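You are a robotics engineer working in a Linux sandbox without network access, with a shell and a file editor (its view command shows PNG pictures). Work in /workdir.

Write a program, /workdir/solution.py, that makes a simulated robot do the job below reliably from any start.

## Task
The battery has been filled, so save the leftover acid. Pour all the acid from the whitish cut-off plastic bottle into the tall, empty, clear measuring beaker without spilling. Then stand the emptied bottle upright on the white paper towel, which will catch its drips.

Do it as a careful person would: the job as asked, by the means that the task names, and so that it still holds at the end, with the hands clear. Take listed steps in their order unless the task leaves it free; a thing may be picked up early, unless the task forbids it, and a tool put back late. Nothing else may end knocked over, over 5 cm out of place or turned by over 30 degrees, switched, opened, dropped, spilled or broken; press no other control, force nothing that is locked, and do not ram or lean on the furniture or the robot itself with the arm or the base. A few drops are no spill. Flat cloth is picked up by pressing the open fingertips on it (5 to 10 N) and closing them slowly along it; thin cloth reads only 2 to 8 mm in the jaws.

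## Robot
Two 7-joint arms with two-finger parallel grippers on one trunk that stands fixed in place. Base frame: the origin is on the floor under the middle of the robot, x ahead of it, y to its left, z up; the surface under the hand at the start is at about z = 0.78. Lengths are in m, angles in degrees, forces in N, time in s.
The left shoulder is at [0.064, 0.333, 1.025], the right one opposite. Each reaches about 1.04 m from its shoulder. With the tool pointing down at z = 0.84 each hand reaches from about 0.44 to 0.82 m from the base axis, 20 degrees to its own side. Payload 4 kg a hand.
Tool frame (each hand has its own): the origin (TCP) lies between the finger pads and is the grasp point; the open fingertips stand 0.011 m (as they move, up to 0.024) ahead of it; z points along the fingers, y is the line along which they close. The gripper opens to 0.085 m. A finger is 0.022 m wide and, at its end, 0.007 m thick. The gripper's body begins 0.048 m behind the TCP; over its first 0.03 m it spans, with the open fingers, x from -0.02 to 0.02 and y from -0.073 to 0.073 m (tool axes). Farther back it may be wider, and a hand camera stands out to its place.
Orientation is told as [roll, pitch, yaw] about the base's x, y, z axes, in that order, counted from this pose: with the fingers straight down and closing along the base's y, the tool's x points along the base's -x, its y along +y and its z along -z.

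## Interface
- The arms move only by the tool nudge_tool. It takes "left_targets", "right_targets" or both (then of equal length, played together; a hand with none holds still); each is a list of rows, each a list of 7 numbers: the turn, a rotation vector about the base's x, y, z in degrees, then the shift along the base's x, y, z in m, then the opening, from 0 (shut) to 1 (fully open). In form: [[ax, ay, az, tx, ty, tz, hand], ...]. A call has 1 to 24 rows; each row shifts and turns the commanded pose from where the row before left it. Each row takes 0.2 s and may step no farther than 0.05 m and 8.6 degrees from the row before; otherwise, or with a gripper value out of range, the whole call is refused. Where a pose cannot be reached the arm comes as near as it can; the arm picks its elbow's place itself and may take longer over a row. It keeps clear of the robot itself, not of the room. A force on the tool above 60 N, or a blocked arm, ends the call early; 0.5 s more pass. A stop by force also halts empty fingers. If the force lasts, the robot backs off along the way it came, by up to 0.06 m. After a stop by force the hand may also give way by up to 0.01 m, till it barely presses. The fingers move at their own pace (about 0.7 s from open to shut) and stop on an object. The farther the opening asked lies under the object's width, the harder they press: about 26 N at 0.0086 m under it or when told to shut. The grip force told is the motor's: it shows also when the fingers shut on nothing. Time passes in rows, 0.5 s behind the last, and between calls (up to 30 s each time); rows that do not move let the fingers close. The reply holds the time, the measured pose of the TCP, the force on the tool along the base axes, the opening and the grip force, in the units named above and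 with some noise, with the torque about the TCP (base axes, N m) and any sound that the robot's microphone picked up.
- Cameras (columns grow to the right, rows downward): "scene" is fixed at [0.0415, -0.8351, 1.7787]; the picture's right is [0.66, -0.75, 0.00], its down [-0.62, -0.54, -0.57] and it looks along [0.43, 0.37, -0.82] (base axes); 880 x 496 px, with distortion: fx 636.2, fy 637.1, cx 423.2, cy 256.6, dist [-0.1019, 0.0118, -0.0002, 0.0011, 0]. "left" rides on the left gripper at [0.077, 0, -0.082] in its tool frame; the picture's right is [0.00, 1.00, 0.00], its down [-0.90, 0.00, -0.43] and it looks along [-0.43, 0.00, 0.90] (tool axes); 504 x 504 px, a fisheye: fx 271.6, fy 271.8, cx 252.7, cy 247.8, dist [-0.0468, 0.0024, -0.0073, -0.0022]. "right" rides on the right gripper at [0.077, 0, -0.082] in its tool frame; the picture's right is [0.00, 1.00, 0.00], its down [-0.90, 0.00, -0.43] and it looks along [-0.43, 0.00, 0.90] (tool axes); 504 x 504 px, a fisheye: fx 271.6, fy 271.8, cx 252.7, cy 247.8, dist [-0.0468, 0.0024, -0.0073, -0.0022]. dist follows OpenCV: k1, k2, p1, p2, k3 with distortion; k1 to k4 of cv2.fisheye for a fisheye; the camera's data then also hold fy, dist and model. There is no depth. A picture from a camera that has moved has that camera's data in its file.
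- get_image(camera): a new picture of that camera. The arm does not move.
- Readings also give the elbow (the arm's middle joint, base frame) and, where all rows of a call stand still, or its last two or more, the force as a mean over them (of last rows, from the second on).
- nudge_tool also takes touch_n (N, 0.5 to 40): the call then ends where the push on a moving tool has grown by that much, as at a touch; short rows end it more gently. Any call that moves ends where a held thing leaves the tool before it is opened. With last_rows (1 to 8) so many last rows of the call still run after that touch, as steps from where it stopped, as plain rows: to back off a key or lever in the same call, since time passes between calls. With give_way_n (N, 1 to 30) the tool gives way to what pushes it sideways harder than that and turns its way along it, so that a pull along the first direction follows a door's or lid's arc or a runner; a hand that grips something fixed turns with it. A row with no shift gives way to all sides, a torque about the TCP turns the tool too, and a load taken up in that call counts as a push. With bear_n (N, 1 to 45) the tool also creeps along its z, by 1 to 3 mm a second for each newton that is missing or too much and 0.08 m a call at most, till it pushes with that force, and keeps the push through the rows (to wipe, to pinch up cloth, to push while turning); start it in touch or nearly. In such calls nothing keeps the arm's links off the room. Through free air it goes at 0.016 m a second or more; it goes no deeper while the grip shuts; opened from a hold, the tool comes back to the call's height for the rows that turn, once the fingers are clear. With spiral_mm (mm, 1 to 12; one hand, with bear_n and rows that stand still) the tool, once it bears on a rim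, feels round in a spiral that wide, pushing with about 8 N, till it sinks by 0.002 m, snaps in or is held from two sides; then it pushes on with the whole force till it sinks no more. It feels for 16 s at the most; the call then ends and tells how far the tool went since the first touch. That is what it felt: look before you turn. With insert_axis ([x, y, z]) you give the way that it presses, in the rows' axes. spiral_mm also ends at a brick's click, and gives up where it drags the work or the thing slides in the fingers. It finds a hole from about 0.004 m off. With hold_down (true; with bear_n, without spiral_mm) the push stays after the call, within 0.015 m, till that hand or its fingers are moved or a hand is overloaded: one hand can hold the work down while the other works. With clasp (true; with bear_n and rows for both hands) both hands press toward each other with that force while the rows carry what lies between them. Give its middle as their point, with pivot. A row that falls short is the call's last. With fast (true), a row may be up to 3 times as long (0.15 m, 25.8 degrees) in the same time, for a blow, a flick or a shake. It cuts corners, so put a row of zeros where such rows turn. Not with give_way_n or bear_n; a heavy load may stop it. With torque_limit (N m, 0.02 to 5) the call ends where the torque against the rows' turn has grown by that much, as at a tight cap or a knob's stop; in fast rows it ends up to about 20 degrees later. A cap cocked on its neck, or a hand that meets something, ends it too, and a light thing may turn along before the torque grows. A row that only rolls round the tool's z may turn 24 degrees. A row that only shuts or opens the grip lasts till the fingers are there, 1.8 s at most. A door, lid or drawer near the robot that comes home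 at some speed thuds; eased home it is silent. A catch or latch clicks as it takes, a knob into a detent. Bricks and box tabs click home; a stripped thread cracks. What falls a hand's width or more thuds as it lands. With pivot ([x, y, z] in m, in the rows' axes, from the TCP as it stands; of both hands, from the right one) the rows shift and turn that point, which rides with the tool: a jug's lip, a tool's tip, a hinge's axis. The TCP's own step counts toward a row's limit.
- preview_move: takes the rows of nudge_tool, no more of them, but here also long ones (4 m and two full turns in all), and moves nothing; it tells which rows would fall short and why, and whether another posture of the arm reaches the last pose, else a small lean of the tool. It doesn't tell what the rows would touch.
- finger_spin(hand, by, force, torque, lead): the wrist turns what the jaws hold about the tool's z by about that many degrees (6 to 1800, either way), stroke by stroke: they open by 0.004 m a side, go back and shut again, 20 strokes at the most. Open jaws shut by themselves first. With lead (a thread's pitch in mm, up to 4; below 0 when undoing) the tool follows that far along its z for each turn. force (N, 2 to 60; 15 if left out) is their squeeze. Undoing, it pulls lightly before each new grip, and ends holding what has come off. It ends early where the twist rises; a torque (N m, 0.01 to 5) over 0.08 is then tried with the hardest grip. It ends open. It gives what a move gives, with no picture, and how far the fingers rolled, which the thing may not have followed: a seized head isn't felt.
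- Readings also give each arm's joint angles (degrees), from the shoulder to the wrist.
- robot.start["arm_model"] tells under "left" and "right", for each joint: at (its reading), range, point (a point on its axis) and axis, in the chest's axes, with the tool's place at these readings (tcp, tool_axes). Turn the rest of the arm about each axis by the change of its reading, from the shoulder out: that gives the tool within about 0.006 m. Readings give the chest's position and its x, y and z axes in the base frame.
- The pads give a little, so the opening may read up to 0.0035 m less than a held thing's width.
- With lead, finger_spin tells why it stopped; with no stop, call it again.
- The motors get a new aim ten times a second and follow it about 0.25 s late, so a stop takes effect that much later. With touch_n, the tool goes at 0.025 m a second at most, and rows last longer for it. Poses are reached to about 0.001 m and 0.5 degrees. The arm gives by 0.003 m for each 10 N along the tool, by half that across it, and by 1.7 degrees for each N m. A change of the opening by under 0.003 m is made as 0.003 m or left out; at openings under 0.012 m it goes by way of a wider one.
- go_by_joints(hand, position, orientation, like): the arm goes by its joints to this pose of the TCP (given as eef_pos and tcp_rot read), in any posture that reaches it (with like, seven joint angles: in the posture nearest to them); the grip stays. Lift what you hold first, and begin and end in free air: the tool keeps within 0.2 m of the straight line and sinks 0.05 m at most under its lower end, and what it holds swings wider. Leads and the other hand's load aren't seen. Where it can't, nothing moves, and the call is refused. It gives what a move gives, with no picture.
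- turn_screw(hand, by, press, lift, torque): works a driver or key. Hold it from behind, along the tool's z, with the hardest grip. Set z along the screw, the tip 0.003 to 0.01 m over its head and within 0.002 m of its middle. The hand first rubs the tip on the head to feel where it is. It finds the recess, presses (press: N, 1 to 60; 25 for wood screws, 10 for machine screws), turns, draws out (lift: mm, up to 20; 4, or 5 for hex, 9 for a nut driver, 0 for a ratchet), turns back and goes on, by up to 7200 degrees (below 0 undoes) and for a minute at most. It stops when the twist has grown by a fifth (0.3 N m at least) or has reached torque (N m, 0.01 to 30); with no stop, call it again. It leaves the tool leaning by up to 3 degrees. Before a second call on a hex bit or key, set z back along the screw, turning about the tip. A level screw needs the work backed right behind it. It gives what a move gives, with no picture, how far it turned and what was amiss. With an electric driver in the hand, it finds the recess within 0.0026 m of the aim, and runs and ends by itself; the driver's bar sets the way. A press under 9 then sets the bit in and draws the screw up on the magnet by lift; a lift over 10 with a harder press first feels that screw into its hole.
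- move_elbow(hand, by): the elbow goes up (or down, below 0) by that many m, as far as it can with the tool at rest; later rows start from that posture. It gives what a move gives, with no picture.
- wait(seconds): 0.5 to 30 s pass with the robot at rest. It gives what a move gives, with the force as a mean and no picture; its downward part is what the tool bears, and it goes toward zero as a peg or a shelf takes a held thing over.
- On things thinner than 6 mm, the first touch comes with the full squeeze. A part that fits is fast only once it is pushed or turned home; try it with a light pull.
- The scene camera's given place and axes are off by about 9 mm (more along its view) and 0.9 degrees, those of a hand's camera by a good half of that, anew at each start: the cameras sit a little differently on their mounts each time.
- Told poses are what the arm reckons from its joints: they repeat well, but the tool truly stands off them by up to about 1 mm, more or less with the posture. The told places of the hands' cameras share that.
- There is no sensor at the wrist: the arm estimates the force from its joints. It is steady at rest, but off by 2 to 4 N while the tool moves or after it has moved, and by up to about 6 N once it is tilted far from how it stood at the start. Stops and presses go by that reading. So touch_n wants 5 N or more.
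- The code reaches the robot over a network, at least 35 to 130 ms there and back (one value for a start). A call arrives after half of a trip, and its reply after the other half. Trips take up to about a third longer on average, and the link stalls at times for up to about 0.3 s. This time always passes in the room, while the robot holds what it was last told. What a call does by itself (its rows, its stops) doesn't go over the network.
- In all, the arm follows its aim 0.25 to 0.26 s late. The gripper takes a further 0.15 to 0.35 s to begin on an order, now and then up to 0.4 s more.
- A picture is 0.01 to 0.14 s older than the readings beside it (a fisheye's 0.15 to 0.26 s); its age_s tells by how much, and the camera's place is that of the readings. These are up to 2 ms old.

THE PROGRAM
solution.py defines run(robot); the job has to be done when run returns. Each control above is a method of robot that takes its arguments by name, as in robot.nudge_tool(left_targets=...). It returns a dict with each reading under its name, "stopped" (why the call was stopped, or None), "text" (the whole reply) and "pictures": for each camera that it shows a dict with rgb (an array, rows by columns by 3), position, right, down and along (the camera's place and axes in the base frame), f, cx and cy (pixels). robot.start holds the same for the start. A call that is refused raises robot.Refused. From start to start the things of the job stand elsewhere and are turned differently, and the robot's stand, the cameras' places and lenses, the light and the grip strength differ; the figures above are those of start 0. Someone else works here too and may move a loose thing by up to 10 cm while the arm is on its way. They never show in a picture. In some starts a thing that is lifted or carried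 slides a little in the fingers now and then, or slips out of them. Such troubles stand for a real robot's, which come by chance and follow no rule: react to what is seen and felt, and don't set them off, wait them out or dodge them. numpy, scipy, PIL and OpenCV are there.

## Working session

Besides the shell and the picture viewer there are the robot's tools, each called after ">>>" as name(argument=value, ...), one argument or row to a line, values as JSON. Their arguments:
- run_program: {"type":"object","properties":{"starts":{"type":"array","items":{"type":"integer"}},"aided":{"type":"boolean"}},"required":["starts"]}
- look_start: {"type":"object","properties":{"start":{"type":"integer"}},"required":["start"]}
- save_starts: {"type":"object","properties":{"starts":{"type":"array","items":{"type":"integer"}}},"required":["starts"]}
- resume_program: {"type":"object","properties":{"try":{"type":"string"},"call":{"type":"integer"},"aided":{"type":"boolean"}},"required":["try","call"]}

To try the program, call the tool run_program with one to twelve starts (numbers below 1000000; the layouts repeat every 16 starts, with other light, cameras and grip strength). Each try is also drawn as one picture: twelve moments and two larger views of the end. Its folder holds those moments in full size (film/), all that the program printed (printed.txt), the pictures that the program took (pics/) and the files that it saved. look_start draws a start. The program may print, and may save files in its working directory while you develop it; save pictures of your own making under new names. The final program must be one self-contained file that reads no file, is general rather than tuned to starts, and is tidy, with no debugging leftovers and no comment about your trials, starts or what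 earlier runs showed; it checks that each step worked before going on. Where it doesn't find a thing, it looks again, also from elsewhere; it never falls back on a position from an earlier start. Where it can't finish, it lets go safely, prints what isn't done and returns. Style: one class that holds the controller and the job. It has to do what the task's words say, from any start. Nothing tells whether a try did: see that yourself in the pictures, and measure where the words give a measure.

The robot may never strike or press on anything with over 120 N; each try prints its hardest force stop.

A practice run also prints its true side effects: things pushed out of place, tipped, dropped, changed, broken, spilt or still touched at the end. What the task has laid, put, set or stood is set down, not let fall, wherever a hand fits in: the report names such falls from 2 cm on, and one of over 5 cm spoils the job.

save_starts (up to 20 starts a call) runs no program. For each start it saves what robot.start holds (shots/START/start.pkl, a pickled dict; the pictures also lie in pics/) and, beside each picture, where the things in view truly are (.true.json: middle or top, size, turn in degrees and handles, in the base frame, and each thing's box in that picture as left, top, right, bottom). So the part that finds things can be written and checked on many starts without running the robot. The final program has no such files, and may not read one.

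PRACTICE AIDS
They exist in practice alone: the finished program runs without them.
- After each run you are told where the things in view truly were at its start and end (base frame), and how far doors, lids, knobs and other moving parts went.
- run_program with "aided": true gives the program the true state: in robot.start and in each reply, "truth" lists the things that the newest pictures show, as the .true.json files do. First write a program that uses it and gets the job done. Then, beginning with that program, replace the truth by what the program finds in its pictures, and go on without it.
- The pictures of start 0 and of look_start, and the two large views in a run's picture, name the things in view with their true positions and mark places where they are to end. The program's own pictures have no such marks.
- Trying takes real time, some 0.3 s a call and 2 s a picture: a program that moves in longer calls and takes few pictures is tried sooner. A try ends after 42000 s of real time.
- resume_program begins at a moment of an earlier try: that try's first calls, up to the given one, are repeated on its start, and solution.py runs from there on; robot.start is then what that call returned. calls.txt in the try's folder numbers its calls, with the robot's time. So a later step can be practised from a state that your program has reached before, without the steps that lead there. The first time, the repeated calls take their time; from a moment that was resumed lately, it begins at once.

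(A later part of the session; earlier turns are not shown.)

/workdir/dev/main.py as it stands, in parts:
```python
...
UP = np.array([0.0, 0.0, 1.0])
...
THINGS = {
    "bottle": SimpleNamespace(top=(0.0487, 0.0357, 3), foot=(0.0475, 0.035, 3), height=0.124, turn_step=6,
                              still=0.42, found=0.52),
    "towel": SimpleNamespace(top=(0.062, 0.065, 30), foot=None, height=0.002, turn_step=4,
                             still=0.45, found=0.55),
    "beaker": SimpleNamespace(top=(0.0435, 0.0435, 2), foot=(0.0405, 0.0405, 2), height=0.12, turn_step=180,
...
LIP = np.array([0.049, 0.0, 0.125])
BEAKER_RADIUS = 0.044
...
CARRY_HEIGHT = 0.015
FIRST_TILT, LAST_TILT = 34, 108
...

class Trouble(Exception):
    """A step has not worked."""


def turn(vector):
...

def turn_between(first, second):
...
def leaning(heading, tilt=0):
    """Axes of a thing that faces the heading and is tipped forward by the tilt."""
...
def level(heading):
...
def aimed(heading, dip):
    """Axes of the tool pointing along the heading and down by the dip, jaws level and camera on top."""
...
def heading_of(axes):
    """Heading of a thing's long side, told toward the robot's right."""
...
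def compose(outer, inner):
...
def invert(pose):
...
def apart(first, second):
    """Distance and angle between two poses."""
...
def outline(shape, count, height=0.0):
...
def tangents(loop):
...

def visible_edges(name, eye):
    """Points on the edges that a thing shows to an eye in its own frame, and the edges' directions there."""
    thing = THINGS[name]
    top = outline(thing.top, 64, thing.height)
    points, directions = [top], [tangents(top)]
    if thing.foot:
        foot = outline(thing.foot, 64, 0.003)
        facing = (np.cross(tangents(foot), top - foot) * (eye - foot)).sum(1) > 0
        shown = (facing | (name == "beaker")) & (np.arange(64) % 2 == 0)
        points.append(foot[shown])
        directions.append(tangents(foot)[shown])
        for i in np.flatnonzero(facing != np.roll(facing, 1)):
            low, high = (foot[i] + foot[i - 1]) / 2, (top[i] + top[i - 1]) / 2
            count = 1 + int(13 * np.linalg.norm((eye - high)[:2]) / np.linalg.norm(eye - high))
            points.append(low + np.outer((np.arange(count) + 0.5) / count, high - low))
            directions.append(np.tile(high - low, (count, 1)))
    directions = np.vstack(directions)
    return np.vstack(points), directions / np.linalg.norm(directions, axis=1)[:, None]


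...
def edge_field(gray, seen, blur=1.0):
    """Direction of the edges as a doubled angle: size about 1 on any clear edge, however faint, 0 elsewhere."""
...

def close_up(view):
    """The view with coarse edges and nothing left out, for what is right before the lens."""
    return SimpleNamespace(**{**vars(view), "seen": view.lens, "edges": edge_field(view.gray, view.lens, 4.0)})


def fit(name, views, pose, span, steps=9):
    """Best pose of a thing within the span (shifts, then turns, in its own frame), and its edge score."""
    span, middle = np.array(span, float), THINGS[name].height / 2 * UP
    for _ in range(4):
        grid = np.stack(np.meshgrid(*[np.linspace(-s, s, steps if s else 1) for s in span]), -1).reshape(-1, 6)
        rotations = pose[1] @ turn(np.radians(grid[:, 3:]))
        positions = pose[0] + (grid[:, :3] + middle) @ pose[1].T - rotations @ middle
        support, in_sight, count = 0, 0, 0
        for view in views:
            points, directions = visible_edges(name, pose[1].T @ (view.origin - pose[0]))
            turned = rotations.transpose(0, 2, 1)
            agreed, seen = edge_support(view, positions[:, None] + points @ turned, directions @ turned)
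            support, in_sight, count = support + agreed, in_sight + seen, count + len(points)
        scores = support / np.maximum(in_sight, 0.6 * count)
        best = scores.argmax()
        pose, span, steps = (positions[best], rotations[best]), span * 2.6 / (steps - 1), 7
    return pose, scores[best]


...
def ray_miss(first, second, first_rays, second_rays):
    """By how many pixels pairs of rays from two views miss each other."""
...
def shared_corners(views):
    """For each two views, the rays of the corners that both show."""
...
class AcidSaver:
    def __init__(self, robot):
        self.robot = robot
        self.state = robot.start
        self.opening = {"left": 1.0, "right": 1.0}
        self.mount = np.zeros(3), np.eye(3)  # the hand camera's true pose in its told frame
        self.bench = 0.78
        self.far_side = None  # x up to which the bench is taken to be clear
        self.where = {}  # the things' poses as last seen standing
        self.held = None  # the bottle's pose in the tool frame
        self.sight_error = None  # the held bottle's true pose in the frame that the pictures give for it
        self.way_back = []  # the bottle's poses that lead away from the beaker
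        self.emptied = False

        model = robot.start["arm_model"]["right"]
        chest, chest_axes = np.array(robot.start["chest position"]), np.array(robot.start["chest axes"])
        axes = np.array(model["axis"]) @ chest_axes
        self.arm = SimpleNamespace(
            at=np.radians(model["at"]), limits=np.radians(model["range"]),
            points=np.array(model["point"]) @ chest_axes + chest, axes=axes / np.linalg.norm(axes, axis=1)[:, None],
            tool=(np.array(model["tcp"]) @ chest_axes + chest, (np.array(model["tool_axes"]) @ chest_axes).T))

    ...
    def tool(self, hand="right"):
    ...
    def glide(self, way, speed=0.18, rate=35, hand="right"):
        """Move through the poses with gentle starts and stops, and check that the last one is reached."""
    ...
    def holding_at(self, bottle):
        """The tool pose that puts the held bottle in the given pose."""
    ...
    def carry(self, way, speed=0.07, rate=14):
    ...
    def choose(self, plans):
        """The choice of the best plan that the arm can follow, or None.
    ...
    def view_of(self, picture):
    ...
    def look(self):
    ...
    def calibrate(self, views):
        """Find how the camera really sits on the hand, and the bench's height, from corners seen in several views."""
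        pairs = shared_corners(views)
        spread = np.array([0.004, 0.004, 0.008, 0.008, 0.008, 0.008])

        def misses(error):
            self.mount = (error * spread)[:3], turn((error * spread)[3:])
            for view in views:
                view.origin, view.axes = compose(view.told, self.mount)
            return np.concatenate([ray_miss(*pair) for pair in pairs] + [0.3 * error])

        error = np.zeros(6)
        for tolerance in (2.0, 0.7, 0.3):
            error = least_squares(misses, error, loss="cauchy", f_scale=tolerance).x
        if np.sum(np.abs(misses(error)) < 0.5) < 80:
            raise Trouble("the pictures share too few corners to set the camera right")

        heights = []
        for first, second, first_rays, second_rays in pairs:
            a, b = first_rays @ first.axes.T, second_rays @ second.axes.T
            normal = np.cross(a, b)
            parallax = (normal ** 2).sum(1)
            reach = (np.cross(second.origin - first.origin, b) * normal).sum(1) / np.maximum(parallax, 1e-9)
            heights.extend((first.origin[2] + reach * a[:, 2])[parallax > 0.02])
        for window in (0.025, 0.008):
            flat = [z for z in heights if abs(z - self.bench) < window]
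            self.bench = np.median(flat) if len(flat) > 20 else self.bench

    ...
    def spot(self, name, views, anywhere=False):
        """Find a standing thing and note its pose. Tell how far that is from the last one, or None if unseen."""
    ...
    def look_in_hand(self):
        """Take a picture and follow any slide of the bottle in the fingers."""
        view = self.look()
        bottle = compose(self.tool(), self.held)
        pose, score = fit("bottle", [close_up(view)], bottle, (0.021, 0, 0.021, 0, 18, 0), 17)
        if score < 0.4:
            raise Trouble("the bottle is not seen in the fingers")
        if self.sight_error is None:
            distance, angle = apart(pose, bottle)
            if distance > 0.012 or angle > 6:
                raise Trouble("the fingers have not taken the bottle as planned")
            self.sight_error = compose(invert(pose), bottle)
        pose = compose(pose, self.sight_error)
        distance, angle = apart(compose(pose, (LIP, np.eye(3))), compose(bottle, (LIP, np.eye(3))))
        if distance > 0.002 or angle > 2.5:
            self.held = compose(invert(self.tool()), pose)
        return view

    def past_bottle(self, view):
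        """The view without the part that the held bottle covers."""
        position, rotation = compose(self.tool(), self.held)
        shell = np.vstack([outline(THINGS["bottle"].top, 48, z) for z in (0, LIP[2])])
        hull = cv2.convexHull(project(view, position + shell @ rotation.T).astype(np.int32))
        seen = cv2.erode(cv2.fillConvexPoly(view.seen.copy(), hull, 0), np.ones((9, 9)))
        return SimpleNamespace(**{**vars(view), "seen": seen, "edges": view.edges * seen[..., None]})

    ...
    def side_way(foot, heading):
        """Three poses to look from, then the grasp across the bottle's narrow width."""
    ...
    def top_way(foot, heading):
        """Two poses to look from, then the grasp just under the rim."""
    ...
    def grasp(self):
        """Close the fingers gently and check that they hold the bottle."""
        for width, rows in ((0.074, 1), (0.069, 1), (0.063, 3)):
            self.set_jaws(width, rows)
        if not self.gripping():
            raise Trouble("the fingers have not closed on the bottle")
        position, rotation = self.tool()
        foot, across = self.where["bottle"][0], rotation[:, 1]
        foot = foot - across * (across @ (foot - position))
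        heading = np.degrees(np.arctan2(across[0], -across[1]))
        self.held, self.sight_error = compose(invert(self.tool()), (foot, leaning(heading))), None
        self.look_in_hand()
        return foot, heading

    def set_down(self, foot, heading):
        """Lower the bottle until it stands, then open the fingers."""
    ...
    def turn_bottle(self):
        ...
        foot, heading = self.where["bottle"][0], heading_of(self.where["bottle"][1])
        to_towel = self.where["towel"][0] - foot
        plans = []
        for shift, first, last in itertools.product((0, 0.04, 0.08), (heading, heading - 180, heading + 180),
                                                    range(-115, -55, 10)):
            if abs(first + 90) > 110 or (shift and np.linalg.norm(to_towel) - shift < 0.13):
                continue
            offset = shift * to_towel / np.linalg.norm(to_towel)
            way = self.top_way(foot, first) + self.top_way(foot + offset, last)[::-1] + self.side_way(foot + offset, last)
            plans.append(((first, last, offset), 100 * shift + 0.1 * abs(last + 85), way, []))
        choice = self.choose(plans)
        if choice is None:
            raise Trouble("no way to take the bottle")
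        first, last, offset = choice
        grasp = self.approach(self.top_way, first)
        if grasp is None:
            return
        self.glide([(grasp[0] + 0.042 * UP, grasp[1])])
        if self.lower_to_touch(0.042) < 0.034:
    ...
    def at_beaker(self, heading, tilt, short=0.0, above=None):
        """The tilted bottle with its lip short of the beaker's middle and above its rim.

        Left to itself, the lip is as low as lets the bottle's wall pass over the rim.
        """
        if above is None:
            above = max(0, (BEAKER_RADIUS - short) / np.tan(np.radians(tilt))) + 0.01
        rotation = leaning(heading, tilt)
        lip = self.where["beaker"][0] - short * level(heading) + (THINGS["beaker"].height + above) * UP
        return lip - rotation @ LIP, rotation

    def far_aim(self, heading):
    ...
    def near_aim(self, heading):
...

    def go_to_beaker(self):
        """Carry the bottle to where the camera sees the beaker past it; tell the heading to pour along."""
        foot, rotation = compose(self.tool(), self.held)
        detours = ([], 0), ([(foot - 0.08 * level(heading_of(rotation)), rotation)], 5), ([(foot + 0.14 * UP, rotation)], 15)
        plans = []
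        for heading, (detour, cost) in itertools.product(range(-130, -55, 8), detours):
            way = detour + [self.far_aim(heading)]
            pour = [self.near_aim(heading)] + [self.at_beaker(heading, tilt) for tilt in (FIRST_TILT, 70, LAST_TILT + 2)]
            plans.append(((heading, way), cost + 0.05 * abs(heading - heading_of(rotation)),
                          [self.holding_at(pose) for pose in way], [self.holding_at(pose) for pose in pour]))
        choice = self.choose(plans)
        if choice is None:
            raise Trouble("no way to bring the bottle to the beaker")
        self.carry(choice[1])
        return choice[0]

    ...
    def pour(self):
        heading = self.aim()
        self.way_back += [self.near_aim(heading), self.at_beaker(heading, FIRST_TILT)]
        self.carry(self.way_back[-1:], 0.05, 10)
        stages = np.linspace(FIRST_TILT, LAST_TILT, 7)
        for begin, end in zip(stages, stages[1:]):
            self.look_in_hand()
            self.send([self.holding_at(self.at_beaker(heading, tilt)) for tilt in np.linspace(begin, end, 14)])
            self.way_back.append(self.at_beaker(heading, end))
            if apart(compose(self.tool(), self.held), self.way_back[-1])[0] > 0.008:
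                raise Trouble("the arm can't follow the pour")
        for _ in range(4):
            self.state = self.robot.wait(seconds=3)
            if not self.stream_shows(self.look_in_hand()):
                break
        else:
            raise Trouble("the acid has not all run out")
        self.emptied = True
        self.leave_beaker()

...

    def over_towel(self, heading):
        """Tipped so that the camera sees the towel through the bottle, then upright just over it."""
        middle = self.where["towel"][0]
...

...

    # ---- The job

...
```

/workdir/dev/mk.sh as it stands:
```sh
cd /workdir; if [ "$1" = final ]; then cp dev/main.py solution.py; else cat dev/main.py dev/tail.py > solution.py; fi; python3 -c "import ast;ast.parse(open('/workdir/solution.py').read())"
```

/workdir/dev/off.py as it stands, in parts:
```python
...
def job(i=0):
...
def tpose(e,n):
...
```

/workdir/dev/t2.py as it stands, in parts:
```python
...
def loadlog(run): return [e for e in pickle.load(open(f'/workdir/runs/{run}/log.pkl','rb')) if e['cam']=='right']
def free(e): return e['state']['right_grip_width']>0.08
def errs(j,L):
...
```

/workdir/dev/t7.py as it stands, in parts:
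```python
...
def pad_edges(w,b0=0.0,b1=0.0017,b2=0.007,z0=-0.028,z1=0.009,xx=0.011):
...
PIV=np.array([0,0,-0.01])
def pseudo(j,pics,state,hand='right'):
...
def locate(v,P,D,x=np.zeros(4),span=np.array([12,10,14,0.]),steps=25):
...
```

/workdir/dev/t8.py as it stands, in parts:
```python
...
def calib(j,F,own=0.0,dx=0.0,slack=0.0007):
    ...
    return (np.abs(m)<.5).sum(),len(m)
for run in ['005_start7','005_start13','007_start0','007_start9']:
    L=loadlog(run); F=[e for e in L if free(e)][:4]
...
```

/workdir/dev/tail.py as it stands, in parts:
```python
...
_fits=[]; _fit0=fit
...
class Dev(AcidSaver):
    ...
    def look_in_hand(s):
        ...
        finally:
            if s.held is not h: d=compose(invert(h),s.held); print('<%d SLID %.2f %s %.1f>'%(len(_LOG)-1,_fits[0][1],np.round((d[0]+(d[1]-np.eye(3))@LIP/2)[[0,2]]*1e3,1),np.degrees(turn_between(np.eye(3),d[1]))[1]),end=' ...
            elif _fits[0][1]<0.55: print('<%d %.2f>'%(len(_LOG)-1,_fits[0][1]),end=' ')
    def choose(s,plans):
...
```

```bash
cd /workdir/dev; sed -i 's/^for run in/if __name__=="__main__":\n for run in/' t8.py; python3 - <<'E'
import re
s=open('/workdir/dev/t8.py').read()
a,b=s.split(' for run in',1)
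open('/workdir/dev/t8.py','w').write(a+' for run in'+b)
E
cat > t9.py <<'E'
from t8 import *
for run in ['007_start9','007_start0']:
    L=loadlog(run); F=[e for e in L if free(e)][:4]; j=job(); calib(j,F,0,.7,0); print(run,j.bench,L[0]['state']['chest position'],L[0]['state']['chest axes'])
    for e in L:
        v=j.view_of(e['pic']); j.state=e['state']; out=[]
        if not free(e):
            if e['held'] is None: continue
            j.held=e['held']; v=j.past_bottle(v)
        for n in NAME:
            if n=='bottle' and not free(e): continue
            tp=tpose(e,n); tp=(np.r_[tp[0][:2],j.bench],tp[1])
            p,s=fit(n,[v],tp,(0.012,0.012,0,0,0,4*(n!='beaker')))
            if s>{'bottle':.45,'towel':.6,'beaker':.36}[n]: out.append('%s %.2f %s'%(n,s,np.round((p[0]-tp[0])[:2]*1e3,1)))
        print(e['tag'],np.round(e['state']['right_joint angles']).astype(int),np.round(v.axes[:,2],2),*out)
E
python3 t9.py
```

```text
007_start9 0.7795821434659811 [-0.0, -0.0, 1.0249] [[1.0, 0.0, 0.0], [0.0, 1.0, 0.0], [0.0, 0.0, 1.0]]
start [  38   16   77   79  -16   96 -143] [ 0.42  0.   -0.91] bottle 0.68 [-4.3 -1.3] beaker 0.51 [-3.8 -1.2] towel 0.93 [-7.5 -5.5]
survey1 [  -1    4    4   89    0   87 -130] [ 0.3   0.31 -0.9 ] bottle 0.60 [-3.3 -0.8] beaker 0.54 [-2.8 -0.1] towel 0.92 [-5.7 -4.7]
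survey2 [-17  10  10  86   6  78 -54] [-0.06  0.26 -0.96] bottle 0.68 [-4.  -2.5] beaker 0.66 [-3.3 -1.3] towel 0.89 [-5.3 -5.4]
survey3 [  42   15   11   98   28   90 -131] [-0.02 -0.22 -0.98] bottle 0.70 [-3.3 -0.8] beaker 0.47 [-2.4 -2.4] towel 0.94 [-5.7 -5. ]
approach4 [  3  24   5  89  -2  68 -37] [-0.34  0.27 -0.9 ] bottle 0.82 [-1.  -2.3] beaker 0.48 [ 1.5 -0.5] towel 0.93 [-1.9 -6.3]
approach5 [  2  26   5  95  -3  59 -36] [-0.34  0.27 -0.9 ] bottle 0.64 [-1.4 -2. ] towel 0.91 [-2.4 -5.3]
grasp6 [  2  30   5  99  -3  50 -36] [-0.33  0.26 -0.91]
turn_bot7 [ 10  30  17  99 -10  52 -74] [-0.04  0.42 -0.91]
turn_bot8 [ 12  24  19  90  -8  68 -77] [-0.05  0.42 -0.91] bottle 0.68 [-0.7 -3.9] towel 0.86 [-1.6 -7.7]
approach9 [  47   34   27   89   24   74 -117] [ 0.02 -0.25 -0.97] bottle 0.83 [-0.7 -2.8] beaker 0.45 [ 1.  -7.1]
approach10 [  60   69   31   76   30   87 -135] [ 0.06 -0.76 -0.65] bottle 0.57 [ 0.1 -5.3]
approach11 [  57   72   32   79   30   82 -136] [ 0.04 -0.76 -0.64] bottle 0.52 [-0.3 -2.5]
grasp12 [  52   70   33   85   32   76 -138] [ 0.01 -0.76 -0.65]
pick_up13 [  53   68   33   85   32   77 -136] [ 0.01 -0.76 -0.65]
aim14 [  35   47   31   84   25   71 -119] [-0.06 -0.39 -0.92] beaker 0.56 [ 0.8 -4.9]
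aim15 [  27   44   30   90   23   61 -114] [-0.05 -0.27 -0.96] beaker 0.52 [-0.3 -3.6]
pour16 [  19   35   31   92   24   60 -104] [-0.03 -0.22 -0.98]
pour17 [ 10  32  26  89  14  61 -92] [-0.02 -0.   -1.  ]
pour18 [ -2  30  19  86   4  63 -81] [ 0.02  0.21 -0.98]
pour19 [-14  30  15  82  -7  69 -69] [ 0.05  0.41 -0.91] beaker 0.41 [-2.9 -2.9]
pour20 [-24  33  11  76 -17  76 -59] [ 0.07  0.59 -0.8 ] beaker 0.43 [-1.9 -1.1]
pour21 [-33  38   8  69 -25  87 -53] [ 0.09  0.75 -0.66] beaker 0.50 [-2.1 -2.1]
pour22 [-42  45   5  61 -32  98 -50] [ 0.12  0.87 -0.48] beaker 0.49 [-1.9 -3. ]
survey23 [   0    4    5   89    0   88 -130] [ 0.29  0.31 -0.91] bottle 0.59 [-4.4 -3.5] beaker 0.46 [-4.6  0.1] towel 0.93 [-6.2 -5.4]
survey24 [-20  10   6  86   7  78 -54] [-0.06  0.26 -0.96] bottle 0.71 [-4.3 -3.3] beaker 0.56 [-4.4 -1.1] towel 0.91 [-5. -6.]
survey25 [  42   16   11   98   27   90 -131] [-0.03 -0.22 -0.98] bottle 0.68 [-4.4 -3.1] beaker 0.43 [-3. -3.] towel 0.93 [-4.7 -5.7]
approach26 [  14   24   17   89   -7   68 -120] [ 0.23  0.36 -0.9 ] bottle 0.64 [-1.7 -3.6] towel 0.92 [-3.  -7.1]
approach27 [  13   28   16   94   -9   60 -117] [ 0.22  0.37 -0.9 ] bottle 0.69 [-1.4 -2.7] towel 0.92 [-3. -7.]
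grasp28 [  13   32   16   98  -10   52 -117] [ 0.23  0.36 -0.91] towel 0.78 [-3.  -7.7]
turn_bot29 [  7  31   6  97  -4  53 -84] [-0.05  0.42 -0.9 ]
turn_bot30 [  8  24   7  89  -3  67 -85] [-0.04  0.42 -0.91] bottle 0.66 [-1.7 -2.9] towel 0.81 [-1.1 -7. ]
approach31 [  42   35   15   84   28   80 -121] [ 0.01 -0.25 -0.97] bottle 0.83 [-1.5 -2.2] beaker 0.37 [-1.7 -6.4] towel 0.62 [-1.7 -6. ]
approach32 [  56   69   20   70   36   95 -139] [ 0.08 -0.76 -0.65] bottle 0.61 [-0.3 -4.1]
approach33 [  53   71   21   73   36   90 -141] [ 0.05 -0.76 -0.65] bottle 0.58 [-0.3 -2.1]
grasp34 [  50   69   23   82   39   81 -142] [ 0.05 -0.76 -0.65]
pick_up35 [  50   67   24   82   39   82 -141] [ 0.04 -0.76 -0.65]
stand_on36 [  62   33    5   97   28   69 -132] [ 0.06 -0.11 -0.99]
stand_on37 [  75   63   16   92   43   82 -151] [ 0.37 -0.66 -0.65]
stand_on38 [  79   68   14   80   38   91 -148] [ 0.37 -0.65 -0.66] towel 0.72 [ 0.7 -2.4]
stand_on39 [  65   30    6   88   27   82 -128] [ 0.08 -0.15 -0.99] bottle 0.64 [ 1.6 -2.8] towel 0.85 [-0.2 -4. ]
<module>40 [  2  25  27  75  13  75 -75] [-0.01  0.01 -1.  ] beaker 0.40 [-2.9 -2.6]
007_start0 0.7793055369614035 [-0.0, -0.0, 1.0247] [[1.0, -0.0002, 0.0], [0.0002, 1.0, 0.0], [0.0, 0.0, 1.0]]
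start [   0    8   30   80   -4   94 -151] [ 0.43 -0.01 -0.9 ] bottle 0.85 [-1.1  0.8] beaker 0.53 [-1.4  0.4] towel 0.90 [-1.3  0.3]
survey1 [  -3    3    2   89    0   87 -130] [ 0.31  0.3  -0.9 ] bottle 0.88 [-1.  -0.4] beaker 0.45 [-1.   0.6] towel 0.88 [-1.7 -1. ]
survey2 [-19  10   8  86   7  78 -54] [-0.05  0.26 -0.96] bottle 0.81 [-0.8  0.8] beaker 0.69 [-0.1  0.2] towel 0.88 [ 0.3 -1.3]
survey3 [  41   16   10   98   28   90 -131] [-0.01 -0.22 -0.98] bottle 0.82 [-1.4 -1.6] beaker 0.45 [-1.7 -0.9] towel 0.88 [-0.8 -1. ]
approach4 [  36   22   15  108   22   82 -144] [-0.1  -0.23 -0.97] bottle 0.80 [-0.7 -0.8] beaker 0.48 [-2.2 -1.5]
approach5 [  45   63   16   88   22   97 -155] [-0.32 -0.69 -0.65] bottle 0.64 [-1.  -1.4]
approach6 [  43   64   16   95   22   88 -158] [-0.32 -0.69 -0.65] bottle 0.56 [-0.8 -1. ] beaker 0.36 [-0.  -3.6]
grasp7 [  40   62   18  106   25   79 -159] [-0.34 -0.68 -0.65] beaker 0.42 [ 0.1 -3. ]
pick_up8 [  40   60   18  106   26   80 -158] [-0.34 -0.68 -0.65] beaker 0.42 [ 0.1 -3. ]
aim9 [  11   48   21   79   32   75 -122] [-0.16 -0.37 -0.92] beaker 0.61 [-0.7 -0.9]
aim10 [   1   44   18   85   31   65 -117] [-0.11 -0.24 -0.96] beaker 0.68 [-1.4 -1.4]
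pour11 [  -5   38   19   84   32   66 -108] [-0.11 -0.24 -0.96]
pour12 [-14  35  14  83  22  64 -98] [-0.02 -0.04 -1.  ]
pour13 [-24  33   9  80  12  66 -87] [ 0.07  0.15 -0.99] beaker 0.37 [-0.4  0.1]
pour14 [-34  34   5  76   1  70 -76] [ 0.16  0.33 -0.93] beaker 0.49 [-1.4 -1.1]
pour15 [-44  37   1  69  -9  78 -67] [ 0.23  0.52 -0.83] beaker 0.39 [-0.7 -2.1]
pour16 [-54  42  -4  62 -16  86 -61] [ 0.3   0.66 -0.69] beaker 0.42 [-1.4 -1.6]
pour17 [-61  49  -7  52 -23  97 -58] [ 0.35  0.78 -0.52] beaker 0.49 [-0.7 -1.5]
stand_on18 [  59   31   -6  102   31   71 -141] [ 0.07 -0.11 -0.99]
stand_on19 [  75   61    6   95   44   87 -158] [ 0.38 -0.65 -0.66]
survey20 [  -1    4    5   89    0   87 -129] [ 0.31  0.3  -0.9 ] bottle 0.61 [-1.7  1.7] towel 0.82 [-1.3 -0.7]
survey21 [-21  10   6  86   7  78 -55] [-0.05  0.26 -0.96] beaker 0.41 [-1.1  0.6] towel 0.79 [-0.5 -0.6]
survey22 [  41   16   10   98   28   90 -132] [-0.01 -0.22 -0.98] beaker 0.42 [-2.2  0.8] towel 0.90 [-1.1 -0.1]
survey23 [ -8  16  28  92  14  61 -62] [ 0.    0.02 -1.  ] beaker 0.39 [-1.1  0.6]
survey24 [ 20  22  22  83  18  77 -93] [ 0.    0.01 -1.  ] beaker 0.41 [-1.7 -2. ]
survey25 [  51   19   10   86   18   88 -124] [ 0.01  0.01 -1.  ] bottle 0.58 [-1.1  0.5] towel 0.76 [-0.7 -0.8]
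<module>26 [-12  25  33  77   7  67 -56] [ 0.    0.01 -1.  ]
```

```bash
cd /workdir/dev; cat > t10.py <<'E'
from t7 import *
def calib(j,F,wt=0.005,dx=0.7,slack=0.0,mr=0.006):
    v=pseudo(j,[e['pic'] for e in F],F[0]['state']); x,s=locate(v,*pad_edges(0.0853/2,0,0.0021,0.0071,-0.0262,0.009))
    x=x+[dx,0,0,0]
    true=(PIV-v.origin)@v.axes; app=(PIV+x[:3]*1e-3-v.origin)@v.axes
    views=[j.view_of(e['pic']) for e in F]; pairs=shared_corners(views); n=len(views)
    def place(view):
        o,a=compose(view.told,j.mount); view.axes=j.W@a; piv=view.told[0]+view.told[1]@true; view.origin=piv+j.W@(o-piv)
    def misses(e):
        R=turn(mr*e[:3]); j.mount=true-R@app+slack*e[3:6],R; j.W=turn(wt*e[6:9])
        for view in views: place(view)
        return np.concatenate([ray_miss(*p) for p in pairs])
    e=np.zeros(9)
    for tol in (2,.7,.3):
        def f(e):
            m=misses(e); return np.r_[np.sign(m)*np.sqrt(np.log1p((m/tol)**2)),e*1.0]
        e=least_squares(f,e).x
    m=misses(e); H=[]
    for first,second,fr,sr in pairs:
        a,b=fr@first.axes.T,sr@second.axes.T; nn=np.cross(a,b); px=(nn**2).sum(1)
        reach=(np.cross(second.origin-first.origin,b)*nn).sum(1)/np.maximum(px,1e-9); H.extend((first.origin[2]+reach*a[:,2])[px>0.02])
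    for w in (0.025,0.008): j.bench=np.median([z for z in H if abs(z-j.bench)<w])
    vo=j.view_of
    def view_of(p):
        v=vo(p); place(v); return v
    j.view_of=view_of
    return int((np.abs(m)<.5).sum()),len(m),np.round(np.degrees(wt*e[6:9]),2)
for run in ['005_start7','005_start13','007_start0','007_start9']:
    L=loadlog(run); F=[e for e in L if free(e)][:4]; print(run)
    for wt,sl in ((0,0),(0.005,0),(0.005,0.0005)):
        j=job(); r=calib(j,F,wt,.7,sl); print('   ',wt,sl,r,np.round(j.mount[0]*1e3,1),np.round(np.degrees(turn_between(np.eye(3),j.mount[1])),2),round(j.bench,4),errs(j,L[:12]))
E
time python3 t10.py
```

```text
005_start7
    0 0 (585, 780, array([0., 0., 0.])) [-1.   2.3 11.2] [-0.53  0.36  0.2 ] 0.7801 n23 mean [0.  0.8] rms 1.2 max 2.3
    0.005 0 (583, 780, array([ 0.05, -0.4 ,  0.12])) [-0.9  2.4 11.2] [-0.48  0.32  0.21] 0.7819 n22 mean [1.9 0.6] rms 2.7 max 4.4
    0.005 0.0005 (589, 780, array([-0.01, -0.19,  0.06])) [-0.4  2.9 11.3] [-0.42  0.3   0.23] 0.7805 n23 mean [0.5 0.6] rms 1.5 max 2.7
005_start13
    0 0 (398, 507, array([0., 0., 0.])) [-5.6  2.1  1.1] [ 0.02  0.36 -0.3 ] 0.7795 n16 mean [-0.5  0.3] rms 1.2 max 2.1
    0.005 0 (407, 507, array([ 0.07, -0.3 ,  0.2 ])) [-5.5  2.2  1.1] [ 0.09  0.27 -0.34] 0.7808 n16 mean [0.9 0.3] rms 1.5 max 2.8
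    0.005 0.0005 (407, 507, array([ 0.05, -0.26,  0.16])) [-5.1  2.2  1.2] [ 0.09  0.26 -0.33] 0.7806 n16 mean [0.6 0.4] rms 1.2 max 2.0
007_start0
    0 0 (549, 804, array([0., 0., 0.])) [-0.3 -4.   5.2] [ 0.03 -0.27 -0.32] 0.7793 n16 mean [-1.1 -0.5] rms 1.6 max 2.7
    0.005 0 (594, 804, array([-0.02, -0.86,  0.39])) [ 0.1 -4.1  5.2] [-0.05 -0.41 -0.15] 0.7845 n14 mean [ 3.5 -0.6] rms 5.1 max 8.7
    0.005 0.0005 (598, 804, array([-0.05, -0.35,  0.34])) [ 0.9 -3.   5.5] [ 0.03 -0.47 -0.13] 0.7814 n15 mean [ 1.2 -0.1] rms 2.1 max 4.6
007_start9
    0 0 (498, 733, array([0., 0., 0.])) [ 4.7 -3.3  4.5] [ 0.16  0.4  -0.61] 0.7796 n22 mean [-2.7 -3.4] rms 5.3 max 9.3
    0.005 0 (505, 733, array([ 0.08, -0.48, -0.  ])) [ 4.7 -3.2  4.5] [ 0.19  0.38 -0.61] 0.7825 n23 mean [-0.6 -3.3] rms 5.3 max 10.5
    0.005 0.0005 (514, 733, array([ 0.01, -0.13, -0.08])) [ 5.7 -2.5  4.5] [ 0.27  0.34 -0.65] 0.7803 n23 mean [-2.5 -3.3] rms 5.2 max 8.4
real	0m22.674s
user	0m24.171s
sys	0m1.994s
```

```bash
cd /workdir/dev; python3 - <<'E'
s=open('main.py').read()
s=s.replace('''

class Trouble(Exception):''','''
# Edges of an open finger's pad in the tool frame: the light strip along its top, then its face's bottom and tip.
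PAD_EDGES = np.array([[(0.0103, 0.0447, -0.0262), (0.0103, 0.0447, 0.009)],
                      [(0.0103, 0.0497, -0.0262), (0.0103, 0.0497, 0.009)],
                      [(0.0103, 0.0447, -0.0262), (0.0103, 0.0497, -0.0262)],
                      [(0.0103, 0.0447, 0.009), (0.0103, 0.0497, 0.009)],
                      [(-0.0117, 0.0426, -0.0262), (-0.0117, 0.0426, 0.009)],
                      [(-0.0097, 0.0426, 0.009), (0.0083, 0.0426, 0.009)]])


class Trouble(Exception):''',1)
s=s.replace('''def visible_edges(name, eye):
    """Points on the edges that a thing shows to an eye in its own frame, and the edges' directions there."""
    thing = THINGS[name]
    top = outline(thing.top, 64, thing.height)
    points, directions = [top], [tangents(top)]
    if thing.foot:
        foot = outline(thing.foot, 64, 0.003)
        facing = (np.cross(tangents(foot), top - foot) * (eye - foot)).sum(1) > 0
        shown = (facing | (name == "beaker")) & (np.arange(64) % 2 == 0)
        points.append(foot[shown])
        directions.append(tangents(foot)[shown])
        for i in np.flatnonzero(facing != np.roll(facing, 1)):
            low, high = (foot[i] + foot[i - 1]) / 2, (top[i] + top[i - 1]) / 2
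            count = 1 + int(13 * np.linalg.norm((eye - high)[:2]) / np.linalg.norm(eye - high))
            points.append(low + np.outer((np.arange(count) + 0.5) / count, high - low))
            directions.append(np.tile(high - low, (count, 1)))
    directions = np.vstack(directions)
    return np.vstack(points), directions / np.linalg.norm(directions, axis=1)[:, None]
''','''def line(begin, end, count):
    return begin + np.outer((np.arange(count) + 0.5) / count, end - begin), np.tile(end - begin, (count, 1))


def visible_edges(name, eye):
    """Points on the edges that a thing, or the pair of pads, shows to an eye in its own frame, and their directions."""
    if name == "pads":
        parts = [line(*ends, 2 + int(220 * np.linalg.norm(ends[1] - ends[0])))
                 for side in (-1, 1) for ends in PAD_EDGES * (1, side, 1)]
    else:
        thing = THINGS[name]
        top = outline(thing.top, 64, thing.height)
        parts = [(top, tangents(top))]
        if thing.foot:
            foot = outline(thing.foot, 64, 0.003)
            facing = (np.cross(tangents(foot), top - foot) * (eye - foot)).sum(1) > 0
            shown = (facing | (name == "beaker")) & (np.arange(64) % 2 == 0)
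            parts.append((foot[shown], tangents(foot)[shown]))
            for i in np.flatnonzero(facing != np.roll(facing, 1)):
                low, high = (foot[i] + foot[i - 1]) / 2, (top[i] + top[i - 1]) / 2
                aside = np.linalg.norm((eye - high)[:2]) / np.linalg.norm(eye - high)
                parts.append(line(low, high, 1 + int(13 * aside)))
    points, directions = (np.vstack(column) for column in zip(*parts))
    return points, directions / np.linalg.norm(directions, axis=1)[:, None]
''')
s=s.replace('''def close_up(view):
    """The view with coarse edges and nothing left out, for what is right before the lens."""
    return SimpleNamespace(**{**vars(view), "seen": view.lens, "edges": edge_field(view.gray, view.lens, 4.0)})
''','''def altered(view, **changes):
    return SimpleNamespace(**{**vars(view), **changes})


def close_up(view, blur=4.0):
    """The view with coarser edges and nothing left out, for what is right before the lens."""
    return altered(view, seen=view.lens, edges=edge_field(view.gray, view.lens, blur))
''')
s=s.replace('''    span, middle = np.array(span, float), THINGS[name].height / 2 * UP
''','''    span, middle = np.array(span, float), THINGS[name].height / 2 * UP if name in THINGS else np.zeros(3)
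''')
s=s.replace('''        return SimpleNamespace(**{**vars(view), "seen": seen, "edges": view.edges * seen[..., None]})''','''        return altered(view, seen=seen, edges=view.edges * seen[..., None])''')
s=s.replace('''        """Find how the camera really sits on the hand, and the bench's height, from corners seen in several views."""
        pairs = shared_corners(views)
        spread = np.array([0.004, 0.004, 0.008, 0.008, 0.008, 0.008])

        def misses(error):
            self.mount = (error * spread)[:3], turn((error * spread)[3:])
            for view in views:
                view.origin, view.axes = compose(view.told, self.mount)
            return np.concatenate([ray_miss(*pair) for pair in pairs] + [0.3 * error])

        error = np.zeros(6)
        for tolerance in (2.0, 0.7, 0.3):
            error = least_squares(misses, error, loss="cauchy", f_scale=tolerance).x
        if np.sum(np.abs(misses(error)) < 0.5) < 80:
            raise Trouble("the pictures share too few corners to set the camera right")

        heights = []
''','''        """Find how the camera really sits on the open hand, and the bench's height.

        The pads in the picture tell the camera's place; corners seen in several views tell how it is turned.
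        """
        origin, axes = compose(invert(self.tool()), views[-1].told)
        riding = [altered(close_up(view, 1.2), origin=origin, axes=axes) for view in views]
        (pads, _), score = fit("pads", riding, (np.zeros(3), np.eye(3)), (0.014, 0.012, 0.016, 0, 0, 0), 29)
        pairs = shared_corners(views)

        def misses(twist):
            self.mount = -origin @ axes - turn(twist) @ ((pads - origin) @ axes), turn(twist)
            for view in views:
                view.origin, view.axes = compose(view.told, self.mount)
            return np.concatenate([ray_miss(*pair) for pair in pairs] + [40 * twist])

        twist = np.zeros(3)
        for tolerance in (2.0, 0.7, 0.3):
            twist = least_squares(misses, twist, loss="cauchy", f_scale=tolerance, x_scale=0.01).x
        if np.sum(np.abs(misses(twist)) < 0.5) < 60 or score < 0.35:
            raise Trouble("the pictures don't show how the camera sits")

        heights = []
''')
open('main.py','w').write(s)
E
cat > t11.py <<'E'
from t2 import *
from PIL import Image
def cal(run):
    L=loadlog(run); F=[e for e in L if free(e)][:4]; j=job(); j.state=F[-1]['state']; j.calibrate([j.view_of(e['pic']) for e in F]); return j,L
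def dev(p,q):
    d=compose(invert(q),p); return '%5.1f %5.1f %5.1f'%(*((d[0]+(d[1]-np.eye(3))@np.array([0,0,.062]))[[0,2]]*1e3),np.degrees(turn_between(np.eye(3),d[1]))[1])
if __name__=='__main__':
  for run in ['005_start7','005_start13','007_start0','007_start9']:
    j,L=cal(run); print(run,np.round(j.mount[0]*1e3,1),np.round(np.degrees(turn_between(np.eye(3),j.mount[1])),2),round(j.bench,4),errs(j,L[:12]))
    held=None
    for e in L:
        j.state=e['state']
        if free(e): held=None; continue
        v=j.view_of(e['pic'])
        if held is None:
            tp=tpose(e,'bottle'); ac=j.tool()[1][:,1]; held=compose(invert(j.tool()),(tp[0],leaning(np.degrees(np.arctan2(ac[0],-ac[1])))))
        b=compose(j.tool(),held); out=[]
        for blur in (1.5,2.5,4):
            p,s=fit('bottle',[close_up(v,blur)],b,(0.021,0,0.021,0,18,0),21); out.append('%.2f %s'%(s,dev(p,b)))
        print('%10s'%e['tag'],' | '.join(out))
E
time python3 t11.py
```

```text
005_start7 [-0.9  2.2 11.6] [-0.53  0.34  0.21] 0.78 n23 mean [0.1 0.8] rms 1.2 max 2.2
  topgrasp 0.75  -1.2  -1.4  -0.2 | 0.82  -1.2  -1.2  -0.2 | 0.85  -1.4  -1.4  -0.0
    turned 0.79  -1.0  -1.6  -0.3 | 0.86  -1.2  -1.6  -0.1 | 0.88  -1.4  -1.6   0.0
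   grasped 0.63   0.5  -1.2   0.1 | 0.75   0.9  -1.6   0.0 | 0.79   1.2  -1.7   0.0
    lifted 0.62   0.9  -1.8   0.0 | 0.74   1.1  -1.7  -0.1 | 0.77   1.4  -1.9  -0.3
       aim 0.64   0.2  -0.5   0.7 | 0.75   0.9  -1.4   0.4 | 0.81   1.2  -1.6   0.3
    pour36 0.61   0.4  -0.2   0.6 | 0.74   0.9  -0.9   0.5 | 0.80   1.2  -1.0   0.3
    pour46 0.63   0.9  -0.2   0.6 | 0.74   1.4  -0.9   0.4 | 0.80   1.7  -1.2   0.3
    pour66 0.55   0.2  -0.2   0.4 | 0.64   0.8  -0.9   0.3 | 0.68   1.5  -1.2  -0.0
    pour86 0.59   0.7  -0.5   0.3 | 0.69   1.2  -1.0   0.1 | 0.71   1.8  -1.2   0.0
   pour108 0.49   3.5  -1.3  -0.6 | 0.57   2.1  -1.0  -0.1 | 0.58   2.3  -1.4  -0.2
   drained 0.50   2.1  -1.2  -0.8 | 0.57   1.9  -1.0  -0.2 | 0.58   2.3  -1.4  -0.2
      aim2 0.62   0.7  -0.5   0.7 | 0.73   1.4  -1.4   0.3 | 0.79   1.5  -1.6   0.2
     hover 0.58   3.2  -0.7  -1.8 | 0.64   2.9  -0.8  -1.6 | 0.63   2.0  -0.8  -0.4
005_start13 [-5.7  1.9  1.3] [ 0.01  0.36 -0.3 ] 0.7796 n16 mean [-0.5  0.2] rms 1.1 max 2.0
   grasped 0.69   0.6  -0.9  -0.1 | 0.77   0.7  -0.9  -0.3 | 0.80   1.4  -1.0  -0.1
    lifted 0.67   0.9  -1.3  -0.1 | 0.77   1.4  -1.4  -0.5 | 0.80   1.8  -1.4  -0.1
       aim 0.66   1.3  -0.7   0.0 | 0.77   1.9  -1.0  -0.4 | 0.79   2.7  -1.4  -0.8
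    pour36 0.66   0.7  -0.5   0.5 | 0.78   1.3  -0.7   0.1 | 0.82   1.8  -0.8  -0.2
    pour46 0.67   1.0  -0.5   0.3 | 0.79   1.5  -0.5   0.0 | 0.83   2.1  -0.8  -0.3
    pour66 0.64   1.0  -0.4   0.1 | 0.77   1.5  -0.5  -0.1 | 0.82   1.6  -0.7  -0.2
    pour86 0.61   1.5  -0.7  -1.0 | 0.70   2.0  -0.7  -0.5 | 0.73   2.3  -0.7  -0.8
   pour108 0.60   1.9  -1.3  -1.0 | 0.64   1.9  -1.2  -1.0 | 0.64   2.5  -1.4  -0.8
   drained 0.60   2.1  -1.1  -1.2 | 0.65   2.1  -1.2  -1.1 | 0.65   2.6  -1.2  -0.9
      aim2 0.62   1.6  -1.1  -0.8 | 0.72   2.0  -1.0  -0.6 | 0.75   2.5  -1.2  -0.8
     hover 0.59   1.6  -0.9  -0.8 | 0.64   2.1  -1.1  -1.0 | 0.62   2.8  -1.4  -0.8
007_start0 [-0.4 -3.5  5.4] [ 0.07 -0.26 -0.3 ] 0.7793 n16 mean [-0.8 -0.4] rms 1.3 max 2.3
    grasp7 0.69   0.0  -0.9   0.4 | 0.79   0.2  -0.5   0.3 | 0.82   0.2  -0.5   0.3
  pick_up8 0.68  -0.0  -1.1   0.4 | 0.78   0.2  -0.9   0.3 | 0.82   0.2  -0.9   0.3
      aim9 0.61  -0.4  -1.1   0.3 | 0.73  -0.2  -0.7   0.1 | 0.77   0.2  -0.9   0.0
     aim10 0.67   0.2  -1.1   0.2 | 0.78   0.2  -0.9   0.1 | 0.81   0.3  -0.9   0.1
    pour11 0.68   0.0  -0.5   0.4 | 0.79   0.2  -0.4   0.3 | 0.82   0.3  -0.3   0.2
    pour12 0.65   0.3  -0.9   0.3 | 0.76   0.6  -0.7   0.1 | 0.80   0.7  -0.7   0.0
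    pour13 0.62  -0.0  -1.1   0.3 | 0.69   0.4  -0.9   0.0 | 0.71   0.9  -1.1  -0.3
    pour14 0.53  -0.5  -0.9   0.6 | 0.61  -0.2  -0.7   0.3 | 0.64   0.1  -0.7   0.1
    pour15 0.57   0.5  -1.3   0.4 | 0.64   0.7  -0.9   0.1 | 0.67   0.9  -1.1  -0.1
    pour16 0.51   0.9  -0.7  -0.4 | 0.58   1.1  -0.5  -0.5 | 0.59   1.0  -0.7  -0.4
    pour17 0.47   0.3  -0.5   1.1 | 0.53   0.5  -0.5   0.7 | 0.53   0.7  -0.7   0.5
stand_on18 0.69   0.0  -0.7   0.3 | 0.79   0.2  -0.4   0.2 | 0.83   0.4  -0.4   0.0
stand_on19 0.47   6.3  18.7  10.7 | 0.56   0.5  -1.2  -0.3 | 0.56   0.5  -1.4  -0.3
007_start9 [ 4.  -3.6  4.7] [ 0.12  0.44 -0.61] 0.7797 n22 mean [-2.3 -3.4] rms 5.3 max 9.5
    grasp6 0.63   2.9  -0.5  -0.8 | 0.69   2.3  -1.0  -0.8 | 0.80   0.2  -2.6   0.0
 turn_bot7 0.52   2.4  -0.0  -0.6 | 0.58   1.5  -0.8  -0.3 | 0.69  -0.9  -3.2   0.2
   grasp12 0.67   2.5   0.0  -0.3 | 0.79   2.6   0.2  -0.4 | 0.83   2.6  -0.0  -0.4
 pick_up13 0.68   2.3  -0.5  -0.2 | 0.79   2.4  -0.2  -0.4 | 0.82   2.6  -0.5  -0.4
     aim14 0.58   2.6   0.2  -0.6 | 0.71   3.0  -0.0  -0.8 | 0.77   3.5  -0.2  -1.0
     aim15 0.63   3.6  -0.0  -3.4 | 0.74   4.1  -0.4  -3.5 | 0.81   4.4  -0.7  -3.6
    pour16 0.58   3.8  -0.2  -3.4 | 0.71   5.0  -1.2  -3.7 | 0.78   5.3  -1.5  -3.8
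    pour17 0.61   3.8   0.1  -3.3 | 0.73   4.5  -0.5  -3.4 | 0.80   4.9  -0.9  -3.6
    pour18 0.55   4.0   0.2  -3.4 | 0.68   5.2  -0.9  -3.7 | 0.74   5.6  -1.0  -3.9
    pour19 0.53   7.5  -1.1  -5.2 | 0.63   5.5  -0.7  -3.9 | 0.66   5.9  -1.0  -4.0
    pour20 0.50   3.8  -0.3  -3.4 | 0.59   5.1  -1.3  -3.8 | 0.63   5.4  -1.3  -3.9
    pour21 0.50   4.2  -0.7  -3.6 | 0.60   4.9  -1.1  -3.9 | 0.63   5.1  -1.3  -4.0
    pour22 0.49   5.2  -1.0  -3.8 | 0.55   5.5  -1.2  -3.9 | 0.54   6.3  -1.6  -4.2
   grasp28 0.58  -2.2  -5.4   0.7 | 0.70   0.9  -4.6  -1.0 | 0.76   0.9  -4.2  -0.9
turn_bot29 0.57   1.1  -4.4  -0.8 | 0.70   1.1  -3.8  -0.7 | 0.76   0.7  -4.0  -0.4
   grasp34 0.68   2.3  -0.0  -0.3 | 0.76   2.6  -0.4  -0.4 | 0.78   3.0  -1.2  -0.4
 pick_up35 0.66   2.5  -0.2  -0.2 | 0.74   2.8  -0.4  -0.4 | 0.74   3.2  -1.1  -0.6
stand_on36 0.66   1.2   7.4  -1.0 | 0.78   1.6   7.0  -1.2 | 0.82   1.7   6.8  -1.3
stand_on37 0.56   4.3   7.0  -3.6 | 0.59   4.2   7.2  -3.0 | 0.59   3.5   7.0  -2.2
real	0m53.706s
user	0m50.276s
sys	0m5.490s
```

```bash
cd /workdir/dev; python3 - <<'E'
s=open('main.py').read()
def rep(a,b):
    global s
    assert s.count(a)==1,(s.count(a),a)
    s=s.replace(a,b)
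rep('''        self.sight_error = None  # the held bottle's true pose in the frame that the pictures give for it
''','')
rep('''        bottle = compose(self.tool(), self.held)
        pose, score = fit("bottle", [close_up(view)], bottle, (0.021, 0, 0.021, 0, 18, 0), 17)
        if score < 0.4:
            raise Trouble("the bottle is not seen in the fingers")
        if self.sight_error is None:
            distance, angle = apart(pose, bottle)
            if distance > 0.012 or angle > 6:
                raise Trouble("the fingers have not taken the bottle as planned")
            self.sight_error = compose(invert(pose), bottle)
        pose = compose(pose, self.sight_error)
        distance, angle = apart(compose(pose, (LIP, np.eye(3))), compose(bottle, (LIP, np.eye(3))))
        if distance > 0.002 or angle > 2.5:
''','''        near, bottle = [close_up(view)], compose(self.tool(), self.held)
        pose, score = fit("bottle", near, bottle, (0.004, 0, 0.004, 0, 3, 0))
        slid, slid_score = fit("bottle", near, bottle, (0.024, 0, 0.024, 0, 20, 0), 21)
        if slid_score > score + 0.07:
            pose, score = slid, slid_score
        if score < 0.4:
            raise Trouble("the bottle is not seen in the fingers")
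        distance, angle = apart(compose(pose, (LIP, np.eye(3))), compose(bottle, (LIP, np.eye(3))))
        if distance > 0.003 or angle > 2:
''')
rep('''        self.held, self.sight_error = compose(invert(self.tool()), (foot, leaning(heading))), None
        self.look_in_hand()
''','''        self.held = compose(invert(self.tool()), (foot, leaning(heading)))
        self.look_in_hand()
        if apart(compose(self.tool(), self.held), (foot, leaning(heading)))[0] > 0.015:
            self.held = None
            raise Trouble("the fingers have not taken the bottle as planned")
''')
rep('''            above = max(0, (BEAKER_RADIUS - short) / np.tan(np.radians(tilt))) + 0.01
''','''            above = max(0, BEAKER_RADIUS / np.tan(np.radians(tilt))) + 0.01 / np.sin(np.radians(tilt))
''')
rep('''    def go_to_beaker(self):''','''    def before_beaker(self, heading):
        return self.where["beaker"][0] - 0.17 * level(heading) + CARRY_HEIGHT * UP, leaning(heading)

    def go_to_beaker(self):''')
rep('''        detours = ([], 0), ([(foot - 0.08 * level(heading_of(rotation)), rotation)], 5), ([(foot + 0.14 * UP, rotation)], 15)
        plans = []
        for heading, (detour, cost) in itertools.product(range(-130, -55, 8), detours):
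            way = detour + [self.far_aim(heading)]
            pour = [self.near_aim(heading)] + [self.at_beaker(heading, tilt) for tilt in (FIRST_TILT, 70, LAST_TILT + 2)]
''','''        back, over = (foot - 0.08 * level(heading_of(rotation)), rotation), (foot + 0.14 * UP, rotation)
        plans = []
        for heading, (detour, cost) in itertools.product(range(-130, -55, 8), (([], 0), ([back], 5), ([over], 15))):
            way = detour + [self.far_aim(heading)]
            pour = [self.before_beaker(heading), self.near_aim(heading)]
            pour += [self.at_beaker(heading, tilt) for tilt in (FIRST_TILT, 70, LAST_TILT + 2)]
''')
rep('''        self.way_back += [self.near_aim(heading), self.at_beaker(heading, FIRST_TILT)]
''','''        self.way_back = [self.before_beaker(heading), self.near_aim(heading), self.at_beaker(heading, FIRST_TILT)]
''')
a=s.index('    def over_towel(self'); b=s.index('    # ---- The job')
s=s[:a]+'''    def at_towel(self, heading, short=0.0, height=CARRY_HEIGHT, tilt=0):
        return self.where["towel"][0] - short * level(heading) + height * UP, leaning(heading, tilt)

    def go_to_towel(self):
        """Carry the bottle to where the camera sees the towel through it; tell the heading."""
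        foot, rotation = compose(self.tool(), self.held)
        plans = []
        for heading, rise in itertools.product(range(-110, -15, 10), (0, 0.15)):
            way = [(foot + rise * UP, rotation), self.at_towel(heading, 0.08, rise)] if rise else []
            way.append(self.at_towel(heading, 0.08))
            plans.append(((heading, way), 50 * rise,
                          [self.holding_at(pose) for pose in way + [self.at_towel(heading)]], []))
        choice = self.choose(plans)
        if choice is None:
            raise Trouble("no way to bring the bottle to the towel")
        self.carry(choice[1], 0.1, 22)
        return choice[0]

    def stand_on_towel(self):
        for _ in range(4):
            heading = self.go_to_towel()
            shift = self.spot("towel", [self.look_in_hand()])
            for height in (0.07, 0.2):
                if shift is None:
                    self.carry([self.at_towel(heading, 0.1, height, 40)], 0.1, 22)
                    shift = self.spot("towel", [self.look_in_hand()])
            if shift is None or shift < 0.015:
                break
        self.carry([self.at_towel(heading)], 0.08, 22)
        self.look_in_hand()
        self.carry([self.at_towel(heading)])
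        self.set_down(self.where["towel"][0], heading)

        position, rotation = self.tool()
        self.glide([(position - 0.08 * level(heading), rotation)], 0.06)
        self.glide([(self.where["bottle"][0] - 0.09 * level(heading) + 0.21 * UP, aimed(heading, 55))])
        views = [self.look()]
        if self.spot("bottle", views) is None or self.spot("towel", views) is None:
            raise Trouble("the bottle is not seen standing on the towel")

'''+s[b:]
rep('''            way = self.top_way(foot, first) + self.top_way(foot + offset, last)[::-1] + self.side_way(foot + offset, last)
''','''            way = self.top_way(foot, first) + self.top_way(foot + offset, last)[::-1]
            way += self.side_way(foot + offset, last)
''')
open('main.py','w').write(s)
t=open('tail.py').read()
t=t.replace("(len(_LOG)-1,_fits[0][1],np.round","(len(_LOG)-1,max(f[1] for f in _fits),np.round")
t=t.replace("elif _fits[0][1]<0.55: print('<%d %.2f>'%(len(_LOG)-1,_fits[0][1]),end=' ')","elif _fits[0][1]<0.5 or _fits[1][1]>_fits[0][1]+0.02: print('<%d %.2f/%.2f>'%(len(_LOG)-1,_fits[0][1],_fits[1][1]),end=' ')")
open('tail.py','w').write(t)
E
awk 'length>120{print FILENAME": "FNR": "length}' main.py; sh mk.sh
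```

```text
(no output)
```

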